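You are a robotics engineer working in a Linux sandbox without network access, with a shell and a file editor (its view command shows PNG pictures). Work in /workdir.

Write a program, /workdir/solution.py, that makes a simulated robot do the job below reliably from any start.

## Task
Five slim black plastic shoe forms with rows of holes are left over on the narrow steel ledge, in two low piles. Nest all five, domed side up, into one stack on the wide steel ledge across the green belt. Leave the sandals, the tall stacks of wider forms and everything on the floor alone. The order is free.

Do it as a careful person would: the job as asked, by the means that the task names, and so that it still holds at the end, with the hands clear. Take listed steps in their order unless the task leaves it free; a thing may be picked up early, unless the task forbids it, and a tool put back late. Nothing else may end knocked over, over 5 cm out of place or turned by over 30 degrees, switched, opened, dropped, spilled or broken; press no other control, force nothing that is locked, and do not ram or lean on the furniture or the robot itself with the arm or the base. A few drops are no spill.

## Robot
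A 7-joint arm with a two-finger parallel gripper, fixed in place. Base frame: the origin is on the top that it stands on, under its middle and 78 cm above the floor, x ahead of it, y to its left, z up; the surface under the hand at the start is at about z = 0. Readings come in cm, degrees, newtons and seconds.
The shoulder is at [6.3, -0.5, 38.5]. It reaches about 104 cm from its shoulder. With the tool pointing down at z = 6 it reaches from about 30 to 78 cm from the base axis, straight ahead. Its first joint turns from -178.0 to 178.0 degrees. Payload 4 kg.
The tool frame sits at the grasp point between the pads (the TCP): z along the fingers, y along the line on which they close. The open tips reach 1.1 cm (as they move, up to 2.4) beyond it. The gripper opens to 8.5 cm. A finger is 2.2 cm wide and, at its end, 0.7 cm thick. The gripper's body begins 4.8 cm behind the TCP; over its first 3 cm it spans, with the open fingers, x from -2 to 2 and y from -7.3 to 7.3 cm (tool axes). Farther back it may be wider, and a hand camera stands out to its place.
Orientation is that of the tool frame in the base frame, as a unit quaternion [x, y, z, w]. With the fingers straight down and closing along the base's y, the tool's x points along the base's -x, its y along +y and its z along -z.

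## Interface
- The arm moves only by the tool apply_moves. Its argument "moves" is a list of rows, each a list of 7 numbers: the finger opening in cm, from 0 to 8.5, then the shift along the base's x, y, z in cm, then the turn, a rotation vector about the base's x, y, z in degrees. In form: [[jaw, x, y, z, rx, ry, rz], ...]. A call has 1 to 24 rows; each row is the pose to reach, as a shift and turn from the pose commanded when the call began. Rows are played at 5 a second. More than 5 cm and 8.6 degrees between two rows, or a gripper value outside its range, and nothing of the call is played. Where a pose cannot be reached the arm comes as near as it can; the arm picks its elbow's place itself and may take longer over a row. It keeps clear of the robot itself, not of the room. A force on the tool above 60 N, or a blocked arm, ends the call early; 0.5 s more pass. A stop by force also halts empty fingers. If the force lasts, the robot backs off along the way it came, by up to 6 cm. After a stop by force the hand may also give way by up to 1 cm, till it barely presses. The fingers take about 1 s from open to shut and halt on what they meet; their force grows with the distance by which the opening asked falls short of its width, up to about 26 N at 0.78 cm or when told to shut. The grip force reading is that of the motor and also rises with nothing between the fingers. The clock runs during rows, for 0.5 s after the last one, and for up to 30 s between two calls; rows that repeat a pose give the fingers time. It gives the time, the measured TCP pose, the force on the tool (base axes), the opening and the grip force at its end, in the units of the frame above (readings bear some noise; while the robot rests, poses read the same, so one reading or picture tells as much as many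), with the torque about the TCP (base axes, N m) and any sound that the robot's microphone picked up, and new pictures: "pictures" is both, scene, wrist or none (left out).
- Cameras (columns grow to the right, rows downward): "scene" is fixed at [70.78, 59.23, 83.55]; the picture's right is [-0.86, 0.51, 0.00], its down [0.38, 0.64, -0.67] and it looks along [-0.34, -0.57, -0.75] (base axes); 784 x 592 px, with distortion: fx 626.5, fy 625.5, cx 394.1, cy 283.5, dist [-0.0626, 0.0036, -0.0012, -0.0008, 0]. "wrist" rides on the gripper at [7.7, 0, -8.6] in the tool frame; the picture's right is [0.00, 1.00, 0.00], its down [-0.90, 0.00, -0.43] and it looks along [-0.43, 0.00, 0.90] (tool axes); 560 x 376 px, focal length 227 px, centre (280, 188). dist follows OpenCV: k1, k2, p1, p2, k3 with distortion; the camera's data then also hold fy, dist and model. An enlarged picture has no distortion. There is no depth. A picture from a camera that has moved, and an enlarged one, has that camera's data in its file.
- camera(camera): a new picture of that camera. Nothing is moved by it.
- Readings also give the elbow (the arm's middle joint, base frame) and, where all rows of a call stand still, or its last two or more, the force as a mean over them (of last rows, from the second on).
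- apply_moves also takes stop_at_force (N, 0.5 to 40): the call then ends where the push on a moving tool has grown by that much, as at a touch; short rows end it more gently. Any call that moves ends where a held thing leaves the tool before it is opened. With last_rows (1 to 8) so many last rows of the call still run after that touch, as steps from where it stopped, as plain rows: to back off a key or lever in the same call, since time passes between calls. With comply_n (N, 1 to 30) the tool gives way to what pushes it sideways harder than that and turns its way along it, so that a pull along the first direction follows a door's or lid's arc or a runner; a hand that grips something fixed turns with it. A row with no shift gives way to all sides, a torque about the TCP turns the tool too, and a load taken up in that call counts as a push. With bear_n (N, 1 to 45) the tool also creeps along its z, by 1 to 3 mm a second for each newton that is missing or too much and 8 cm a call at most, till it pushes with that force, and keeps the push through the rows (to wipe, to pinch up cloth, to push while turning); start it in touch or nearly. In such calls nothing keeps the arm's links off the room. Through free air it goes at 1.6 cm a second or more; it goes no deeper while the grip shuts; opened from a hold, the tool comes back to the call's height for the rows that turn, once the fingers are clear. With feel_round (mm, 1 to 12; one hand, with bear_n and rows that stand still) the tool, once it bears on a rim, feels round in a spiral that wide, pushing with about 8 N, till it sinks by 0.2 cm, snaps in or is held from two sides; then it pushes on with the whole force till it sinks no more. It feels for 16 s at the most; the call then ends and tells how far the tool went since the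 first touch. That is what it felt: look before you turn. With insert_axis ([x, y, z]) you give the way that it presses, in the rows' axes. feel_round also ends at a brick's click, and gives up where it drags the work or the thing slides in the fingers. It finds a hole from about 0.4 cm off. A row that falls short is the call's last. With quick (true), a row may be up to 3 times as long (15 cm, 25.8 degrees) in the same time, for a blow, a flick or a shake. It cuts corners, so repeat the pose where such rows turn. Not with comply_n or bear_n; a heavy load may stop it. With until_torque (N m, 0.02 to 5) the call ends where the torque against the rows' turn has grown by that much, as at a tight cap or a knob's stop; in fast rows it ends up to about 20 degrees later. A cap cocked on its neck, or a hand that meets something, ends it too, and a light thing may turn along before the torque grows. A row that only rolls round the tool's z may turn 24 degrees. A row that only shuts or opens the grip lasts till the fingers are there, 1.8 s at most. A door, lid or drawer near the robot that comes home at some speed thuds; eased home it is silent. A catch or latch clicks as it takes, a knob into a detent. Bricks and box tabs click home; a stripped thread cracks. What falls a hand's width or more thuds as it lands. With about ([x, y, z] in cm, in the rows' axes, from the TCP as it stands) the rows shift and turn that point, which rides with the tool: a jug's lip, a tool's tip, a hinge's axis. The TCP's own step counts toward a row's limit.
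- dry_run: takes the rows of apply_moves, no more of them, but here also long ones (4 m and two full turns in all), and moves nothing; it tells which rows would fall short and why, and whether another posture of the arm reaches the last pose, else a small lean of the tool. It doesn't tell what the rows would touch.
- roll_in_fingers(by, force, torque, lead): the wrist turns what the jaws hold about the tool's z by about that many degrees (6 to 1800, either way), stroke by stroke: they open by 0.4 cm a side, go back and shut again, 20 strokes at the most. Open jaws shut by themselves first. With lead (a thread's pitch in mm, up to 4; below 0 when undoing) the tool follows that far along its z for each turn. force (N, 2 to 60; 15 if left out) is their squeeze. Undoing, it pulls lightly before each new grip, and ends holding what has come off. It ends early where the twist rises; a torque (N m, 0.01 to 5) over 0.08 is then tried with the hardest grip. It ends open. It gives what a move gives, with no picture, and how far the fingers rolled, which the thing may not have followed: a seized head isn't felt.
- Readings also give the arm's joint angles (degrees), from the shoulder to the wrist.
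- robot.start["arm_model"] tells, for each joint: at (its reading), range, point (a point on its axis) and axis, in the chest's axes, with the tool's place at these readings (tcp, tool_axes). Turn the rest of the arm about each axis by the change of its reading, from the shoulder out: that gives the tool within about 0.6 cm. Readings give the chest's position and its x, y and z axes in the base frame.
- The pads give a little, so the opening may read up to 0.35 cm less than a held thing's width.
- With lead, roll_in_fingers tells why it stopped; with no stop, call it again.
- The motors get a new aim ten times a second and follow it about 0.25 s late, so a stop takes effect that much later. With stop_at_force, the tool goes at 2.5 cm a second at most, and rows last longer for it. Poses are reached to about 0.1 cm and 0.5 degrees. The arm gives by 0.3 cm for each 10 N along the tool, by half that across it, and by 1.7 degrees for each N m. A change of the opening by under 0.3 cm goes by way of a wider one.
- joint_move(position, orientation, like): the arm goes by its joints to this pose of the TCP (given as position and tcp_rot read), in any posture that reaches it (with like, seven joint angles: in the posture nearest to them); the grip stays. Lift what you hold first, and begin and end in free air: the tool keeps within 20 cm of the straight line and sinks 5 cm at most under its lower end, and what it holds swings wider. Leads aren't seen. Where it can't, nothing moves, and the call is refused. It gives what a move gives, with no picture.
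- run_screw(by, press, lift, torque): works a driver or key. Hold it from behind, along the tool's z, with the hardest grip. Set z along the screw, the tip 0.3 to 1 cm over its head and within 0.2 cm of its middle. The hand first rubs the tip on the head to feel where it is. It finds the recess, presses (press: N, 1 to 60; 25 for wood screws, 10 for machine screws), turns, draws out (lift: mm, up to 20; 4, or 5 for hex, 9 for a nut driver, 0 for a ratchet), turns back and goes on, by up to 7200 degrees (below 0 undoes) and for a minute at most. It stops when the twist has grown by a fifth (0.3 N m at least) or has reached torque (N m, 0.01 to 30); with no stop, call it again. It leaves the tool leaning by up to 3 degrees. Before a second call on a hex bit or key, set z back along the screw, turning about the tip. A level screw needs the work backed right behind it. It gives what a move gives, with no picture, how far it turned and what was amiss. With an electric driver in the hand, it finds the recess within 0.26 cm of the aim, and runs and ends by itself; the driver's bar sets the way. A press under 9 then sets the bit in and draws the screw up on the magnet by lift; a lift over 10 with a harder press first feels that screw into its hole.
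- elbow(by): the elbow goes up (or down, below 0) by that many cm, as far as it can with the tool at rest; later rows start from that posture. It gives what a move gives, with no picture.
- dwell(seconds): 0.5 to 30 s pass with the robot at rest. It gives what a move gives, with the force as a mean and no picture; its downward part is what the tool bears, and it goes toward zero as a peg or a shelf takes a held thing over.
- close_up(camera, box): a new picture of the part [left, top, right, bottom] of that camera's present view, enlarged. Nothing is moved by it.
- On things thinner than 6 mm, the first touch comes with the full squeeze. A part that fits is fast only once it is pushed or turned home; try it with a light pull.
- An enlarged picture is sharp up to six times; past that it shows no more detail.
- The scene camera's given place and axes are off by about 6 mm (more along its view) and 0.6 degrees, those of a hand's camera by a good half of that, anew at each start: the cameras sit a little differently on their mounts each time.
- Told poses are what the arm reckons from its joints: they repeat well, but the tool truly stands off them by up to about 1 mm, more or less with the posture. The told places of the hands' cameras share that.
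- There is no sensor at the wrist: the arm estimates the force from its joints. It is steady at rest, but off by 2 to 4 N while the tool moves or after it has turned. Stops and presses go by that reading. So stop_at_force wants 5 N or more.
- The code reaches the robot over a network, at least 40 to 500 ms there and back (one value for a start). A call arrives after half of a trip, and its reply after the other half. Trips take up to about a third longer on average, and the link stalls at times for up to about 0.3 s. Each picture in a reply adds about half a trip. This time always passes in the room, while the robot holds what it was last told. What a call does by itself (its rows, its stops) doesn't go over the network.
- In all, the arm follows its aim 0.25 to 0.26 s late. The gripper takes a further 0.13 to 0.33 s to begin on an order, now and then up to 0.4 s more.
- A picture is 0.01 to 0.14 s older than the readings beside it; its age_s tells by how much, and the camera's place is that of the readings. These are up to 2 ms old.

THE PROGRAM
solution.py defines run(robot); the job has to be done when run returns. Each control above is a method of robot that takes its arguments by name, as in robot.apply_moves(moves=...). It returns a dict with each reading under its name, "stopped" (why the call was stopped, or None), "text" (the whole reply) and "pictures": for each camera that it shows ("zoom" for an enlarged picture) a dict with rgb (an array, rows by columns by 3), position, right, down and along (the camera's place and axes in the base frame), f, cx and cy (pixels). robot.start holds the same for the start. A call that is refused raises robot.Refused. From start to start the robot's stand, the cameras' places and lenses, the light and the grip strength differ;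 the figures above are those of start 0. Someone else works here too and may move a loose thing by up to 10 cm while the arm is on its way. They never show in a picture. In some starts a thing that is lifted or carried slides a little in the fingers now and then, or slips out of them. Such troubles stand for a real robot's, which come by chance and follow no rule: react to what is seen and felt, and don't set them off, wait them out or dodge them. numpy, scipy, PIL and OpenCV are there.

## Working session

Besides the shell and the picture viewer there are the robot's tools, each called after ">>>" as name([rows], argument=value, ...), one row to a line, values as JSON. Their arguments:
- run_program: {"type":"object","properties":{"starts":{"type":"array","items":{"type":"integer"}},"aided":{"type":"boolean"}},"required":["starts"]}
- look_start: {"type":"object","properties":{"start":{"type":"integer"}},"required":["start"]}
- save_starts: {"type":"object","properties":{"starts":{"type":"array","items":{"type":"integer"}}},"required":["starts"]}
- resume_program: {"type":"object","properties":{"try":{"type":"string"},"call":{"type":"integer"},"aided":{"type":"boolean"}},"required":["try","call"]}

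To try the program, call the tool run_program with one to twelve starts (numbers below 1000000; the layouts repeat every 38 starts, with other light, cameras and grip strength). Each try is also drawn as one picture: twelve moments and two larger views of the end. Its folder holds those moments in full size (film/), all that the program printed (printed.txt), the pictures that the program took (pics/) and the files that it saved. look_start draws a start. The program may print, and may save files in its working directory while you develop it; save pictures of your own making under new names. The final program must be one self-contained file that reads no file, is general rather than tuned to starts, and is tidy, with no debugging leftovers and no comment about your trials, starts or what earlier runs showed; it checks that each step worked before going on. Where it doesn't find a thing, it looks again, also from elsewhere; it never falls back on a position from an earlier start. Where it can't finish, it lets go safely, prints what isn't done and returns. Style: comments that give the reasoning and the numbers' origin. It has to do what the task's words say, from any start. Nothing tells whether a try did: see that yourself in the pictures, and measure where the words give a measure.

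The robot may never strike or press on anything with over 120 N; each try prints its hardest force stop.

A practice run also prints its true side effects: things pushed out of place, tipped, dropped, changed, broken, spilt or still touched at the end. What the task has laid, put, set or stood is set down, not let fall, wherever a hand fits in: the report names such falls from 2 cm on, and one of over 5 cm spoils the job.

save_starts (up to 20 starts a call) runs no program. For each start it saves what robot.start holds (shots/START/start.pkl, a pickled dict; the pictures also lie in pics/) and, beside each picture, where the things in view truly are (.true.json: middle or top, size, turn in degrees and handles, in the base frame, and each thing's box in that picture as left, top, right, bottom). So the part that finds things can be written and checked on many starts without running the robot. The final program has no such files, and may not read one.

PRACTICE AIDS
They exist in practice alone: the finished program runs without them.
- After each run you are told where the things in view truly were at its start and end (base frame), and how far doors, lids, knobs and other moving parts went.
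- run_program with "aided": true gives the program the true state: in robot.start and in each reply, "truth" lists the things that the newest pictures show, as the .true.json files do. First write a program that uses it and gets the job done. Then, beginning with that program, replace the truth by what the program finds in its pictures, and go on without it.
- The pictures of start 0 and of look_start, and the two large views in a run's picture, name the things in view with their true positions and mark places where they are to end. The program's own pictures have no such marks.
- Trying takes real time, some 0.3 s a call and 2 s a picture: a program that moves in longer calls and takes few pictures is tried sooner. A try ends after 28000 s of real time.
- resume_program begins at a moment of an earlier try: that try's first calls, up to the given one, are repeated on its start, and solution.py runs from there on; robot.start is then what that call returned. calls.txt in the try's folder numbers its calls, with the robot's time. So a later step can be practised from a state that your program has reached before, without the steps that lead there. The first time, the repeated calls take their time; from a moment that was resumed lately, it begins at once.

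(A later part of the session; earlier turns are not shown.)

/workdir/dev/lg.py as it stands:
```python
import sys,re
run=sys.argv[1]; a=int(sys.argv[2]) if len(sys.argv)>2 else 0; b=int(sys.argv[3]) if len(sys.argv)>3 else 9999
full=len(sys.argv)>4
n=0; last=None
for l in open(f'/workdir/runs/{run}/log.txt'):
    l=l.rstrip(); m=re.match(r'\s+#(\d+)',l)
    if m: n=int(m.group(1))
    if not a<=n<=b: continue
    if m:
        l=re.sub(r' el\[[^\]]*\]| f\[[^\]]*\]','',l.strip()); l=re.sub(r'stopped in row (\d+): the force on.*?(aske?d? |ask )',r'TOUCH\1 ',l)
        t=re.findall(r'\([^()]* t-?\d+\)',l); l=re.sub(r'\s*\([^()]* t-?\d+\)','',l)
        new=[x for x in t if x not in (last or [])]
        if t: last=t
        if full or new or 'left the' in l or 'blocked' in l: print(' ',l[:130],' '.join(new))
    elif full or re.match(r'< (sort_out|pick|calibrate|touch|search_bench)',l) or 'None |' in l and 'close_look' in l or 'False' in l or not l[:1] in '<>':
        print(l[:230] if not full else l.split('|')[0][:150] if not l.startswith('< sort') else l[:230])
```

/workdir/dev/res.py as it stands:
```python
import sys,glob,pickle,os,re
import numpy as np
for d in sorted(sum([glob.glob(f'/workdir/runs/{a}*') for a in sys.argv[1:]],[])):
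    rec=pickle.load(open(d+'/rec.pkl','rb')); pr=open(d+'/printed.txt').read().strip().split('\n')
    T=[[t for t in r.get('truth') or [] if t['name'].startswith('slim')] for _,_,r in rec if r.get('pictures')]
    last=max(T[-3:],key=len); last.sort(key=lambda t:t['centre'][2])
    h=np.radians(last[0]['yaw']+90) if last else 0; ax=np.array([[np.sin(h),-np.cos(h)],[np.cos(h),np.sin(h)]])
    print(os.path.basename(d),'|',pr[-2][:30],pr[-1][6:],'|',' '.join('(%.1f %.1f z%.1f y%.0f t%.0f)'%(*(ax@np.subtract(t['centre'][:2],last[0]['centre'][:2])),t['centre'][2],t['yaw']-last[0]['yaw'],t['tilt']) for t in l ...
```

>>> run_program(starts=[0,1,2,17], aided=true)

```text
start 0: the program ran to its end; ended at 497 s after 200 calls; force stops 0; side effects: none; picture: runs/016_start0/film.png
truly, at the start (base frame, cm): slim shoe form middle [74.1, -1.7, 3.6], turned 33.0 degrees; slim shoe form middle [74.1, -1.7, 2.9], turned 33.0 degrees; slim shoe form middle [74.0, -1.7, 2.3], turned 33.0 degrees; slim shoe form middle [60.1, -18.5, 3.0], turned 92.0 degrees; slim shoe form middle [60.0, -18.5, 2.3], turned 92.0 degrees; sandal strap middle [54.7, 14.1, 5.7], turned to -0.0 degrees (shut 0.0, open 125.0); sandal strap middle [64.6, 22.4, 5.7], turned to -0.0 degrees (shut 0.0, open 125.0); sandal middle [56.3, 12.9, 3.5], turned 43.0 degrees; sandal strap middle [42.0, -1.4, 5.7], turned to -0.0 degrees (shut 0.0, open 125.0); sandal middle [65.3, 20.5, 3.5], turned 28.0 degrees; sandal middle [43.5, -2.6, 3.5], turned 43.0 degrees; sandal strap middle [35.3, -9.6, 5.7], turned to -0.0 degrees (shut 0.0, open 125.0)
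truly, at the end (base frame, cm): slim shoe form middle [45.2, 46.5, 2.3], turned 140.0 degrees; slim shoe form middle [45.1, 46.3, 2.9], turned 140.0 degrees; slim shoe form middle [45.1, 46.3, 3.5], turned 140.0 degrees; slim shoe form middle [45.0, 46.2, 4.1], turned 140.0 degrees; slim shoe form middle [45.1, 46.3, 4.7], turned 140.0 degrees; sandal strap middle [64.6, 22.4, 5.7], turned to -0.0 degrees (shut 0.0, open 125.0)
truly, parts that move: sandal strap turns from 0 (shut) to 125 (open) degrees: -0 at the start, -0 to -0 on the way, -0 at the end; sandal strap turns from 0 (shut) to 125 (open) degrees: -0 at the start, -0 to -0 on the way, -0 at the end; sandal strap turns from 0 (shut) to 125 (open) degrees: -0 at the start, -0 to -0 on the way, -0 at the end; sandal strap turns from 0 (shut) to 125 (open) degrees: -0 at the start, -0 to -0 on the way, -0 at the end; sandal strap turns from 0 (shut) to 125 (open) degrees: -0 at the start, -0 to -0 on the way, -0 at the end; sandal strap turns from 0 (shut) to 125 (open) degrees: -0 at the start, -0 to -0 on the way, -0 at the end; sandal strap turns from 0 (shut) to 125 (open) degrees: -0 at the start, -0 to -0 on the way, -0 at the end
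Done: five forms are nested on the wide ledge.
calls 200 {'sort_out': 5, 'pick': 7, 'let_go': 2} lost 1

start 1: the program ran to its end; ended at 490 s after 167 calls; force stops 1, the hardest at 68 N; side effects: none; picture: runs/016_start1/film.png
truly, at the start (base frame, cm): slim shoe form middle [42.6, 40.6, 3.6], turned -147.0 degrees; wide steel ledge top [111.4, 30.1, 0.0], turned -135.0 degrees; slim shoe form middle [42.6, 40.6, 2.9], turned -147.0 degrees; slim shoe form middle [42.6, 40.5, 2.3], turned -147.0 degrees; slim shoe form middle [56.6, 57.4, 3.0], turned -88.0 degrees; slim shoe form middle [56.6, 57.4, 2.3], turned -88.0 degrees
truly, at the end (base frame, cm): slim shoe form middle [66.6, -10.1, 2.3], turned 78.0 degrees; wide steel ledge top [111.4, 30.1, 0.0], turned -135.0 degrees; slim shoe form middle [66.4, -10.1, 2.9], turned 78.0 degrees; slim shoe form middle [66.3, -10.1, 3.5], turned 78.0 degrees; slim shoe form middle [66.2, -10.0, 4.1], turned 78.0 degrees; slim shoe form middle [56.6, 57.5, 2.3], turned -88.0 degrees
truly, parts that move: sandal strap turns from 0 (shut) to 125 (open) degrees: -0 at the start, -0 to -0 on the way, -0 at the end; emergency stop slides from 0 (shut) to 8 (open) mm: 0 at the start, 0 to 0 on the way, 0 at the end; direction switch turns from 0 (shut) to 90 (open) degrees: 0 at the start, 0 to 0 on the way, 0 at the end; speed dial turns from 0 (shut) to 100 (open) degrees: 50 at the start, 50 to 50 on the way, 50 at the end; stop button slides from 0 (shut) to 5 (open) mm: -0 at the start, -0 to -0 on the way, -0 at the end; main switch turns from 0 (shut) to 90 (open) degrees: 90 at the start, 90 to 90 on the way, 90 at the end; sandal strap turns from 0 (shut) to 125 (open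) degrees: -0 at the start, -0 to -0 on the way, -0 at the end; sandal strap turns from 0 (shut) to 125 (open) degrees: -0 at the start, -0 to -0 on the way, -0 at the end
Not done: the arm didn't get where it was sent
calls 167 {'sort_out': 4, 'pick': 5, 'let_go': 2} lost 0

start 2: the program ran to its end; ended at 3019 s after 1069 calls; force stops 0; side effects: form e tipped; picture: runs/016_start2/film.png
truly, at the start (base frame, cm): slim shoe form middle [77.6, 1.8, 3.6], turned 33.0 degrees; wide steel ledge top [8.8, 12.4, 0.0], turned 45.0 degrees; slim shoe form middle [77.6, 1.9, 2.9], turned 33.0 degrees; slim shoe form middle [77.6, 1.9, 2.3], turned 33.0 degrees; slim shoe form middle [63.6, -14.9, 3.0], turned 92.0 degrees; slim shoe form middle [63.6, -14.9, 2.3], turned 92.0 degrees; wide shoe form middle [50.6, -25.2, 14.0], turned 46.0 degrees; wide shoe form middle [50.7, -25.3, 13.4], turned 46.0 degrees; wide shoe form middle [50.7, -25.4, 12.8], turned 46.0 degrees; wide shoe form middle [50.8, -25.4, 12.2], turned 46.0 degrees; wide shoe form middle [50.8, -25.5, 11.6], turned 46.0 degrees; wide shoe form middle [50.9, -25.5, 11.0], turned 46.0 degrees; wide shoe form middle [51.0, -25.6, 10.5], turned 46.0 degrees; wide shoe form middle [51.0, -25.7, 9.9], turned 46.0 degrees; wide shoe form middle [51.1, -25.7, 9.3], turned 46.0 degrees; wide shoe form middle [51.2, -25.8, 8.7], turned 46.0 degrees
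truly, at the end (base frame, cm): slim shoe form middle [44.3, 48.1, 2.3], turned 142.0 degrees; wide steel ledge top [8.8, 12.4, 0.0], turned 45.0 degrees; slim shoe form middle [22.2, -30.4, 1.0], turned -97.0 degrees; slim shoe form middle [44.0, 47.8, 2.9], turned 142.0 degrees; slim shoe form middle [44.0, 47.7, 3.5], turned 142.0 degrees; slim shoe form middle [44.0, 47.7, 4.1], turned 142.0 degrees; wide shoe form middle [44.3, -32.9, 13.4], turned 45.0 degrees; wide shoe form middle [44.4, -33.0, 12.8], turned 45.0 degrees; wide shoe form middle [44.4, -33.0, 12.2], turned 45.0 degrees; wide shoe form middle [44.5, -33.1, 11.6], turned 45.0 degrees; wide shoe form middle [44.5, -33.1, 11.1], turned 45.0 degrees; wide shoe form middle [44.6, -33.2, 10.5], turned 45.0 degrees; wide shoe form middle [44.7, -33.3, 9.9], turned 45.0 degrees; wide shoe form middle [50.6, -25.2, 14.0], turned 46.0 degrees; wide shoe form middle [44.7, -33.3, 9.3], turned 45.0 degrees; wide shoe form middle [50.7, -25.3, 13.4], turned 46.0 degrees
truly, parts that move: sandal strap turns from 0 (shut) to 125 (open) degrees: -0 at the start, -0 to -0 on the way, -0 at the end; sandal strap turns from 0 (shut) to 125 (open) degrees: -0 at the start, -0 to -0 on the way, -0 at the end; sandal strap turns from 0 (shut) to 125 (open) degrees: -0 at the start, -0 to -0 on the way, -0 at the end; sandal strap turns from 0 (shut) to 125 (open) degrees: -0 at the start, -0 to -0 on the way, -0 at the end; sandal strap turns from 0 (shut) to 125 (open) degrees: -0 at the start, -0 to -0 on the way, -0 at the end; sandal strap turns from 0 (shut) to 125 (open) degrees: -0 at the start, -0 to -0 on the way, -0 at the end; sandal strap turns from 0 (shut) to 125 (open) degrees: -0 at the start, -0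 to -0 on the way, -0 at the end; sandal strap turns from 0 (shut) to 125 (open) degrees: -0 at the start, -0 to -0 on the way, -0 at the end
Not done: 4 of 5 forms are nested on the wide ledge, and 0 can't be found
calls 1069 {'sort_out': 62, 'pick': 32, 'let_go': 20, 'slide': 7} lost 13

start 17: the program ran to its end; ended at 692 s after 268 calls; force stops 0; side effects: none; picture: runs/016_start17/film.png
truly, at the start (base frame, cm): slim shoe form middle [77.6, 1.8, 3.6], turned 33.0 degrees; slim shoe form middle [77.6, 1.9, 2.9], turned 33.0 degrees; slim shoe form middle [77.6, 1.9, 2.3], turned 33.0 degrees; slim shoe form middle [63.6, -14.9, 3.0], turned 92.0 degrees; slim shoe form middle [63.6, -14.9, 2.3], turned 92.0 degrees; wide shoe form middle [50.6, -25.2, 14.0], turned 46.0 degrees; wide shoe form middle [50.7, -25.3, 13.4], turned 46.0 degrees; wide shoe form middle [50.7, -25.4, 12.8], turned 46.0 degrees; wide shoe form middle [50.8, -25.4, 12.2], turned 46.0 degrees; wide shoe form middle [50.8, -25.5, 11.6], turned 46.0 degrees; wide shoe form middle [50.9, -25.5, 11.0], turned 46.0 degrees; wide shoe form middle [51.0, -25.6, 10.5], turned 46.0 degrees; wide shoe form middle [51.0, -25.7, 9.9], turned 46.0 degrees; wide shoe form middle [51.1, -25.7, 9.3], turned 46.0 degrees; wide shoe form middle [51.2, -25.8, 8.7], turned 46.0 degrees; wide shoe form middle [44.3, -32.9, 13.4], turned 45.0 degrees
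truly, at the end (base frame, cm): slim shoe form middle [44.7, 49.1, 2.3], turned 137.0 degrees; slim shoe form middle [44.5, 49.0, 2.9], turned 137.0 degrees; slim shoe form middle [44.5, 48.9, 3.5], turned 137.0 degrees; slim shoe form middle [44.5, 48.9, 4.1], turned 137.0 degrees; slim shoe form middle [44.5, 48.9, 4.7], turned 137.0 degrees
truly, parts that move: sandal strap turns from 0 (shut) to 125 (open) degrees: -0 at the start, -0 to -0 on the way, -0 at the end; sandal strap turns from 0 (shut) to 125 (open) degrees: -0 at the start, -0 to -0 on the way, -0 at the end; sandal strap turns from 0 (shut) to 125 (open) degrees: -0 at the start, -0 to -0 on the way, -0 at the end; sandal strap turns from 0 (shut) to 125 (open) degrees: -0 at the start, -0 to -0 on the way, -0 at the end; sandal strap turns from 0 (shut) to 125 (open) degrees: -0 at the start, -0 to -0 on the way, -0 at the end; sandal strap turns from 0 (shut) to 125 (open) degrees: -0 at the start, -0 to -0 on the way, -0 at the end; sandal strap turns from 0 (shut) to 125 (open) degrees: -0 at the start, -0 to -0 on the way, -0 at the end; sandal strap turns from 0 (shut) to 125 (open) degrees: -0 at the start, -0 to -0 on the way, -0 at the end
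Done: five forms are nested on the wide ledge.
calls 268 {'sort_out': 8, 'pick': 9, 'let_go': 4, 'slide': 1} lost 2
```

```bash
cd /workdir; python3 dev/res.py 016; python3 dev/drops.py 016
```

```text
016_start0 | Done: five forms are nested on 200 {'sort_out': 5, 'pick': 7, 'let_go': 2} lost 1 | (0.0 0.0 z2.3 y0 t0) (-0.1 0.2 z2.9 y0 t0) (-0.1 0.2 z3.5 y0 t0) (-0.0 0.4 z4.1 y0 t0) (-0.1 0.2 z4.7 y0 t0)
016_start1 | Not done: the arm didn't get w 167 {'sort_out': 4, 'pick': 5, 'let_go': 2} lost 0 | (0.0 0.0 z2.3 y0 t0) (64.0 23.8 z2.3 y-166 t0) (-0.0 0.2 z2.9 y0 t0) (-0.1 0.3 z3.5 y0 t0) (0.0 0.4 z4.1 y0 t0)
016_start17 | Done: five forms are nested on 268 {'sort_out': 8, 'pick': 9, 'let_go': 4, 'slide': 1} lost 2 | (0.0 0.0 z2.3 y0 t0) (0.1 0.2 z2.9 y0 t0) (0.0 0.3 z3.5 y0 t0) (0.0 0.3 z4.1 y0 t0) (0.0 0.3 z4.7 y0 t0)
016_start2 | Not done: 4 of 5 forms are nes 1069 {'sort_out': 62, 'pick': 32, 'let_go': 20, 'slide': 7} lost 13 | (0.0 0.0 z1.0 y0 t167) (-80.6 12.4 z2.3 y239 t0) (-80.3 12.1 z2.9 y239 t0) (-80.2 12.1 z3.5 y239 t0) (-80.2 12.1 z4.1 y239 t0)
016_start0 #80 in row 10: p [84.2  9.7  6.5] v [0.8 2.  0.2] h 165 w 0.0 -> [82.2 11.2  2.3] along 0.6 side 2.4 dh 2 tilt 0 n 50.2
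016_start17 #137 in row 19: p [35.3 36.7  5.5] v [-0.8  1.9  0. ] h -129 w 0.0 -> [37.9 39.2  2.3] along 1.4 side -3.3 dh -12 tilt 0 n -0.9
016_start17 #205 in row 12: p [76.5 -0.1  4.1] v [1.4 1.4 0. ] h -176 w 5.7 -> [72.5 -1.1  2.3] along -3.5 side 2.1 dh 11 tilt 0 n 52.0
016_start2 #106 in row 7:  p [45.3 47.   4.2] v [ 1.1  1.3 -0. ] h -130 w 5.9 -> [43.1 44.3  2.7] along -3.5 side -0.0 dh -0 tilt 4 n -0.8
016_start2 #439 in row 22: p [41.5 35.7  4.2] v [-1.6  1.   0. ] h -133 w 6.2 -> [39.9 34.1  2.3] along 0.5 side 2.2 dh -0 tilt 0 n 4.1
016_start2 #515 in row 6:  p [35.9 33.3  4.2] v [1.  1.5 0. ] h -123 w 5.6 -> [34.1 30.2  2.3] along -3.6 side -0.1 dh 4 tilt 0 n 2.8
016_start2 #600 in row 7:  p [56.7 48.9  6.9] v [ 1.3 -1.5  0. ] h -133 w 1.1 
016_start2 #738 in row 19: p [51.  36.   4.3] v [-1.4 -1.4  0. ] h -141 w 5.6 -> [50.5 35.9  2.3] along 0.5 side -0.3 dh -6 tilt 0 n 10.3
016_start2 #787 in row 21: p [86.5 12.8  6.7] v [0.8 1.8 0.3] h -170 w 0.0 -> [83.5 12.4  2.3] along -1.5 side 2.6 dh 11 tilt 0 n 50.3
016_start2 #808 in row 15: p [81.7 35.3  5.1] v [-1.2  1.6 -0.1] h -155 w 4.1 -> [83.2 35.8  2. ] along -0.6 side -1.5 dh 15 tilt 0 n 33.5
016_start2 #828 in row 6:  p [79.3 34.6  3.5] v [-0.6 -0.2  0. ] h -140 w 5.5 -> [78.3 33.9  2. ] along 1.1 side 0.4 dh -16 tilt 0 n 31.4
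016_start2 #848 in row 2:  p [77.9 33.8  7.9] v [-0.7 -0.3  2.4] h -156 w 5.4 -> [79.2 33.2  2. ] along -0.9 side 1.1 dh -12 tilt 0 n 32.5
016_start2 #867 in row 22: p [50.4 35.4  3.9] v [-1.5 -1.2  0. ] h -141 w 0.0 -> [55.8 40.9  2.3] along -7.7 side -0.9 dh 1 tilt 4 n 10.5
016_start2 #913 in row 4:  p [37.6 39.5  5.3] v [1.1 1.4 0. ] h -128 w 4.4 
016_start2 #963 in row 10: p [ 25.4 -26.6  10.2] v [1.7 1.2 0. ] h 126 w 4.6 -> [ 21.4 -26.3   2. ] along -3.1 side 2.5 dh 19 tilt 0 n 33.7
016_start2 #1006 in row 13: p [ 29.3 -23.1  10.2] v [1.5 1.3 0. ] h 150 w 3.8 -> [ 24.2 -30.3   1. ] along -8.5 side -2.4 dh -153 tilt 167 n 38.5
```

```bash
cd /workdir; python3 dev/lg.py 016_start1 158 170 f | cut -c1-200; grep -n "#16[0-4]" runs/016_start1/log.txt | cut -c1-220; echo; python3 dev/lg.py 016_start2 100 330 | sed 's/P(77.6,1.9[^)]*) //; s/P(63.[67],-1[45][^)]*) //' | cut -c1-170 | head -70
```

```text
  #158 apply13 t464.1 p[34.68, 59.44, 48.0] w8.48 J7 -6 PIC (66.6,-10.1,2.3 y78 t0) (66.4,-10.1,2.9 y78 t0) (66.3,-10.1,3.5 y78 t0) (66.2,-10.0,4.1 y78 t0) (56.6,57.5,2.3 y-88 t0)
  #159 apply13 t467.7 p[45.04, 31.12, 48.08] w8.52 J7 -2 PIC 
  #160 apply13 t471.3 p[70.35, 14.73, 47.97] w8.52 J7 0 PIC 
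  #161 apply13 t475.0 p[54.74, -11.15, 48.01] w8.48 J7 2 PIC 
  #162 apply13 t478.6 p[57.64, -41.15, 47.98] w8.52 J7 6 PIC 
  #163 apply13 t482.2 p[27.66, -45.03, 48.03] w8.52 J7 7 PIC 
  #164 apply13 t485.4 p[15.55, -61.74, 47.85] w8.48 J7 11 PIC stopped in row 11: the force on the tool passed its limit at 68 N (the 
> let_go []
  #165 apply3 t487.0 p[15.72, -61.68, 47.82] w8.52 J7 11 
  #166 apply2 t488.3 p[15.75, -59.48, 52.26] w8.48 J7 10 
  #167 apply3 t489.7 p[15.73, -59.48, 52.26] w8.52 J7 10 
< let_go None 
305:      #160 apply13 t471.3 p[70.35, 14.73, 47.97] w8.52 f[2.2, -3.0, 0.9] J7 0 el[27.0, 4.0, 75.0] PIC  (66.6,-10.1,2.3 y78 t0) (66.4,-10.1,2.9 y78 t0) (66.3,-10.1,3.5 y78 t0) (66.2,-10.0,4.1 y78 t0) (56.6,57.5,2.3 y-
306:      #161 apply13 t475.0 p[54.74, -11.15, 48.01] w8.48 f[2.1, -2.0, 0.8] J7 2 el[16.0, -2.0, 79.0] PIC  (66.6,-10.1,2.3 y78 t0) (66.4,-10.1,2.9 y78 t0) (66.3,-10.1,3.5 y78 t0) (66.2,-10.0,4.1 y78 t0) (56.6,57.5,2.3 
307:      #162 apply13 t478.6 p[57.64, -41.15, 47.98] w8.52 f[1.5, -2.7, 0.4] J7 6 el[25.0, -11.0, 74.0] PIC  (66.6,-10.1,2.3 y78 t0) (66.4,-10.1,2.9 y78 t0) (66.3,-10.1,3.5 y78 t0) (66.2,-10.0,4.1 y78 t0) (56.6,57.5,2.3
308:      #163 apply13 t482.2 p[27.66, -45.03, 48.03] w8.52 f[0.7, -1.1, 1.3] J7 7 el[13.0, -8.0, 79.0] PIC  (66.6,-10.1,2.3 y78 t0) (66.4,-10.1,2.9 y78 t0) (66.3,-10.1,3.5 y78 t0) (66.2,-10.0,4.1 y78 t0) (56.6,57.5,2.3 
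309:      #164 apply13 t485.4 p[15.55, -61.74, 47.85] w8.48 f[2.2, -0.4, 0.3] J7 11 el[16.0, -16.0, 76.0] PIC stopped in row 11: the force on the tool passed its limit at 68 N (the (66.6,-10.1,2.3 y78 t0) (66.4,-10.1,2.9

< pick P(-1.8,0.0,1.6 h-180 t180 n1.00 s0.00) | [P(77.7,1.9,0.0 h123 t0 n1.00 s0.00) P(46.2,47.9,0.0 h-130 t0 n1.00 s1.00)]
  #105 apply4 t255.4 p[39.55, 40.09, 4.19] w7.33 J7 2 PIC (46.1,48.0,2.3 y140 t0) (38.4,38.7,5.0 y140 t0) (77.7,1.9,2.3 y33 t0) (63.6,-14.9,3.0 y92 t0) (63.6,-14.9,2.3 y9
  #106 apply7 t257.3 p[45.33, 46.99, 4.18] w5.92 J7 2 stopped in row 7: the held thing left the tool; the commanded pose is 
< nest False | [P(77.7,1.9,0.0 h123 t0 n1.00 s0.00) P(46.2,47.9,0.0 h-130 t0 n1.00 s1.00)]
  #110 apply20 t266.2 p[53.68, 39.87, 22.0] w8.48 J7 -62 PIC (46.2,48.1,2.3 y140 t0) (43.1,44.3,2.7 y140 t4)
< sort_out None | [P(77.7,1.9,0.0 h123 t0 n1.00 s0.00) P(46.3,48.0,0.0 h-130 t0 n1.00 s1.00) P(43.3,44.4,0.3 h-130 t4 n1.00 s1.00)]
< pick P(-1.7,0.0,1.4 h-180 t176 n1.00 s0.00) | [P(77.7,1.9,0.0 h123 t0 n1.00 s0.00) P(46.3,48.0,0.0 h-130 t0 n1.00 s1.00)]
  #119 apply4 t297.1 p[39.76, 40.3, 3.89] w7.43 J7 2 PIC (46.3,48.0,2.3 y140 t0) (38.6,39.0,5.0 y140 t1)
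  #125 apply3 t306.4 p[46.38, 48.06, 11.45] w8.53 J7 1 PIC (46.4,48.1,2.3 y140 t0) (46.3,48.0,2.9 y140 t0)
< touch P(46.4,48.0,0.0 h-130 t0 n2.01 s0.00) | [P(77.7,1.9,0.0 h123 t0 n1.00 s0.00) P(46.4,48.0,0.0 h-130 t0 n2.00 s0.96)]
  #131 apply2 t316.3 p[46.38, 48.05, 11.38] w8.53 J7 1 PIC (46.5,48.2,2.3 y140 t0)
< touch P(77.7,1.9,0.0 h123 t0 n1.14 s0.00) | [P(46.5,48.1,0.0 h-130 t0 n2.00 s0.97) P(77.7,1.9,0.0 h123 t0 n1.00 s1.00)]
< pick P(-1.9,0.0,1.5 h180 t176 n1.00 s0.00) | [P(46.5,48.1,0.0 h-130 t0 n2.00 s0.97)]
  #149 apply4 t360.8 p[39.91, 40.24, 4.86] w7.29 J7 5 PIC (38.8,38.8,5.5 y141 t0)
  #155 apply3 t370.4 p[46.53, 48.08, 12.09] w8.53 J7 2 PIC (47.0,48.6,2.3 y140 t0) (46.7,48.3,2.9 y140 t0) (46.7,48.3,3.5 y140 t0)
< touch P(47.0,48.4,0.0 h-130 t0 n2.99 s0.00) | [P(47.0,48.4,0.0 h-130 t0 n3.00 s0.96)]
  #161 apply2 t380.0 p[46.92, 48.41, 12.03] w8.53 J7 2 PIC (47.0,48.5,2.3 y140 t0) (46.7,48.2,2.9 y140 t0) (46.7,48.2,3.5 y140 t0)
< touch | [P(47.0,48.4,0.0 h-130 t0 n3.00 s0.95) P(63.6,-15.0,0.0 h-178 t0 n2.00 s1.00)]
  #170 apply2 t400.8 p[63.58, -14.89, 11.39] w8.53 J7 23 PIC (63.7,-14.9,2.9 y92 t0) (63.7,-14.9,2.3 y92 t0)
< pick P(-1.9,-0.0,1.3 h-180 t180 n1.00 s0.00) | [P(47.0,48.4,0.0 h-130 t0 n3.00 s0.95) P(63.7,-14.9,0.0 h-178 t0 n1.00 s0.00)]
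  #177 apply4 t423.7 p[40.54, 40.54, 5.11] w7.25 J7 8 PIC (39.1,39.3,5.8 y141 t5)
< nest False | [P(47.0,48.4,0.0 h-130 t0 n3.00 s0.95) P(63.7,-14.9,0.0 h-178 t0 n1.00 s0.00)]
  #186 apply21 t442.4 p[46.7, 30.78, 22.07] w8.36 J7 -49 PIC (47.4,48.9,2.3 y141 t0) (47.1,48.6,2.9 y141 t0) (47.1,48.5,3.5 y141 t0) (37.2,36.6,2.3 y143 t0)
< sort_out None | [P(37.3,36.6,0.0 h-127 t0 n1.00 s1.00) P(47.4,48.8,0.0 h-129 t0 n3.00 s0.00)]
< touch P(37.3,36.5,0.0 h-127 t0 n1.07 s0.00) | [P(47.4,48.8,0.0 h-129 t0 n3.00 s0.00) P(37.3,36.5,0.0 h-127 t0 n1.00 s1.00)]
< pick P(-1.8,-0.0,1.6 h-180 t180 n1.00 s0.00) | [P(47.4,48.8,0.0 h-129 t0 n3.00 s0.00)]
  #204 apply4 t484.3 p[41.05, 40.74, 5.38] w7.33 J7 7 PIC (39.9,39.4,6.2 y141 t0)
  #210 apply3 t493.8 p[47.34, 48.78, 12.63] w8.53 J7 5 PIC (47.8,49.3,2.3 y142 t0) (47.6,49.0,2.9 y142 t0) (47.6,49.0,3.5 y142 t0) (47.6,49.0,4.1 y142 t0)
< touch P(47.8,49.1,0.0 h-128 t0 n4.09 s0.00) | [P(47.8,49.1,0.0 h-128 t0 n4.00 s0.86)]
  #216 apply2 t502.9 p[47.8, 49.15, 12.69] w8.48 J7 4 PIC (47.9,49.3,2.3 y142 t0) (47.5,48.9,3.4 y142 t0) (47.5,48.9,4.0 y142 t0)
< sort_out None | [P(48.0,49.3,0.0 h-128 t0 n1.00 s0.97) P(47.6,48.9,1.7 h-128 t1 n1.00 s0.99)]
< sort_out None | [P(48.0,49.3,0.0 h-128 t0 n1.00 s0.97) P(47.6,48.9,1.7 h-128 t1 n1.00 s0.99)]
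< sort_out None | [P(48.0,49.3,0.0 h-128 t0 n1.00 s0.97) P(47.6,48.9,1.7 h-128 t1 n1.00 s0.99)]
< sort_out None | [P(48.0,49.3,0.0 h-128 t0 n1.00 s0.97) P(47.6,48.9,1.7 h-128 t1 n1.00 s0.99)]
< sort_out None | [P(48.0,49.3,0.0 h-128 t0 n1.00 s0.97) P(47.6,48.9,1.7 h-128 t1 n1.00 s0.99)]
< sort_out None | [P(48.0,49.3,0.0 h-128 t0 n1.00 s0.97) P(47.6,48.9,1.7 h-128 t1 n1.00 s0.99)]
< sort_out None | [P(48.0,49.3,0.0 h-128 t0 n1.00 s0.97) P(47.6,48.9,1.7 h-128 t1 n1.00 s0.99)]
< sort_out None | [P(48.0,49.3,0.0 h-128 t0 n1.00 s0.97) P(47.6,48.9,1.7 h-128 t1 n1.00 s0.99)]
< sort_out None | [P(48.0,49.3,0.0 h-128 t0 n1.00 s0.97) P(47.6,48.9,1.7 h-128 t1 n1.00 s0.99)]
< sort_out None | [P(48.0,49.3,0.0 h-128 t0 n1.00 s0.97) P(47.6,48.9,1.7 h-128 t1 n1.00 s0.99)]
< sort_out None | [P(48.0,49.3,0.0 h-128 t0 n1.00 s0.97) P(47.6,48.9,1.7 h-128 t1 n1.00 s0.99)]
< sort_out None | [P(48.0,49.3,0.0 h-128 t0 n1.00 s0.97) P(47.6,48.9,1.7 h-128 t1 n1.00 s0.99)]
< sort_out None | [P(48.0,49.3,0.0 h-128 t0 n1.00 s0.97) P(47.6,48.9,1.7 h-128 t1 n1.00 s0.99)]
< sort_out None | [P(48.0,49.3,0.0 h-128 t0 n1.00 s0.97) P(47.6,48.9,1.7 h-128 t1 n1.00 s0.99)]
< sort_out None | [P(48.0,49.3,0.0 h-128 t0 n1.00 s0.97) P(47.6,48.9,1.7 h-128 t1 n1.00 s0.99)]
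< sort_out None | [P(48.0,49.3,0.0 h-128 t0 n1.00 s0.97) P(47.6,48.9,1.7 h-128 t1 n1.00 s0.99)]
< sort_out None | [P(48.0,49.3,0.0 h-128 t0 n1.00 s0.97) P(47.6,48.9,1.7 h-128 t1 n1.00 s0.99)]
< sort_out None | [P(48.0,49.3,0.0 h-128 t0 n1.00 s0.97) P(47.6,48.9,1.7 h-128 t1 n1.00 s0.99)]
< sort_out None | [P(48.0,49.3,0.0 h-128 t0 n1.00 s0.97) P(47.6,48.9,1.7 h-128 t1 n1.00 s0.99)]
< sort_out None | [P(48.0,49.3,0.0 h-128 t0 n1.00 s0.97) P(47.6,48.9,1.7 h-128 t1 n1.00 s0.99)]
< sort_out None | [P(48.0,49.3,0.0 h-128 t0 n1.00 s0.97) P(47.6,48.9,1.7 h-128 t1 n1.00 s0.99)]
< sort_out None | [P(48.0,49.3,0.0 h-128 t0 n1.00 s0.97) P(47.6,48.9,1.7 h-128 t1 n1.00 s0.99)]
< sort_out None | [P(48.0,49.3,0.0 h-128 t0 n1.00 s0.97) P(47.6,48.9,1.7 h-128 t1 n1.00 s0.99)]
< sort_out None | [P(48.0,49.3,0.0 h-128 t0 n1.00 s0.97) P(47.6,48.9,1.7 h-128 t1 n1.00 s0.99)]
< sort_out None | [P(48.0,49.3,0.0 h-128 t0 n1.00 s0.97) P(47.6,48.9,1.7 h-128 t1 n1.00 s0.99)]
```

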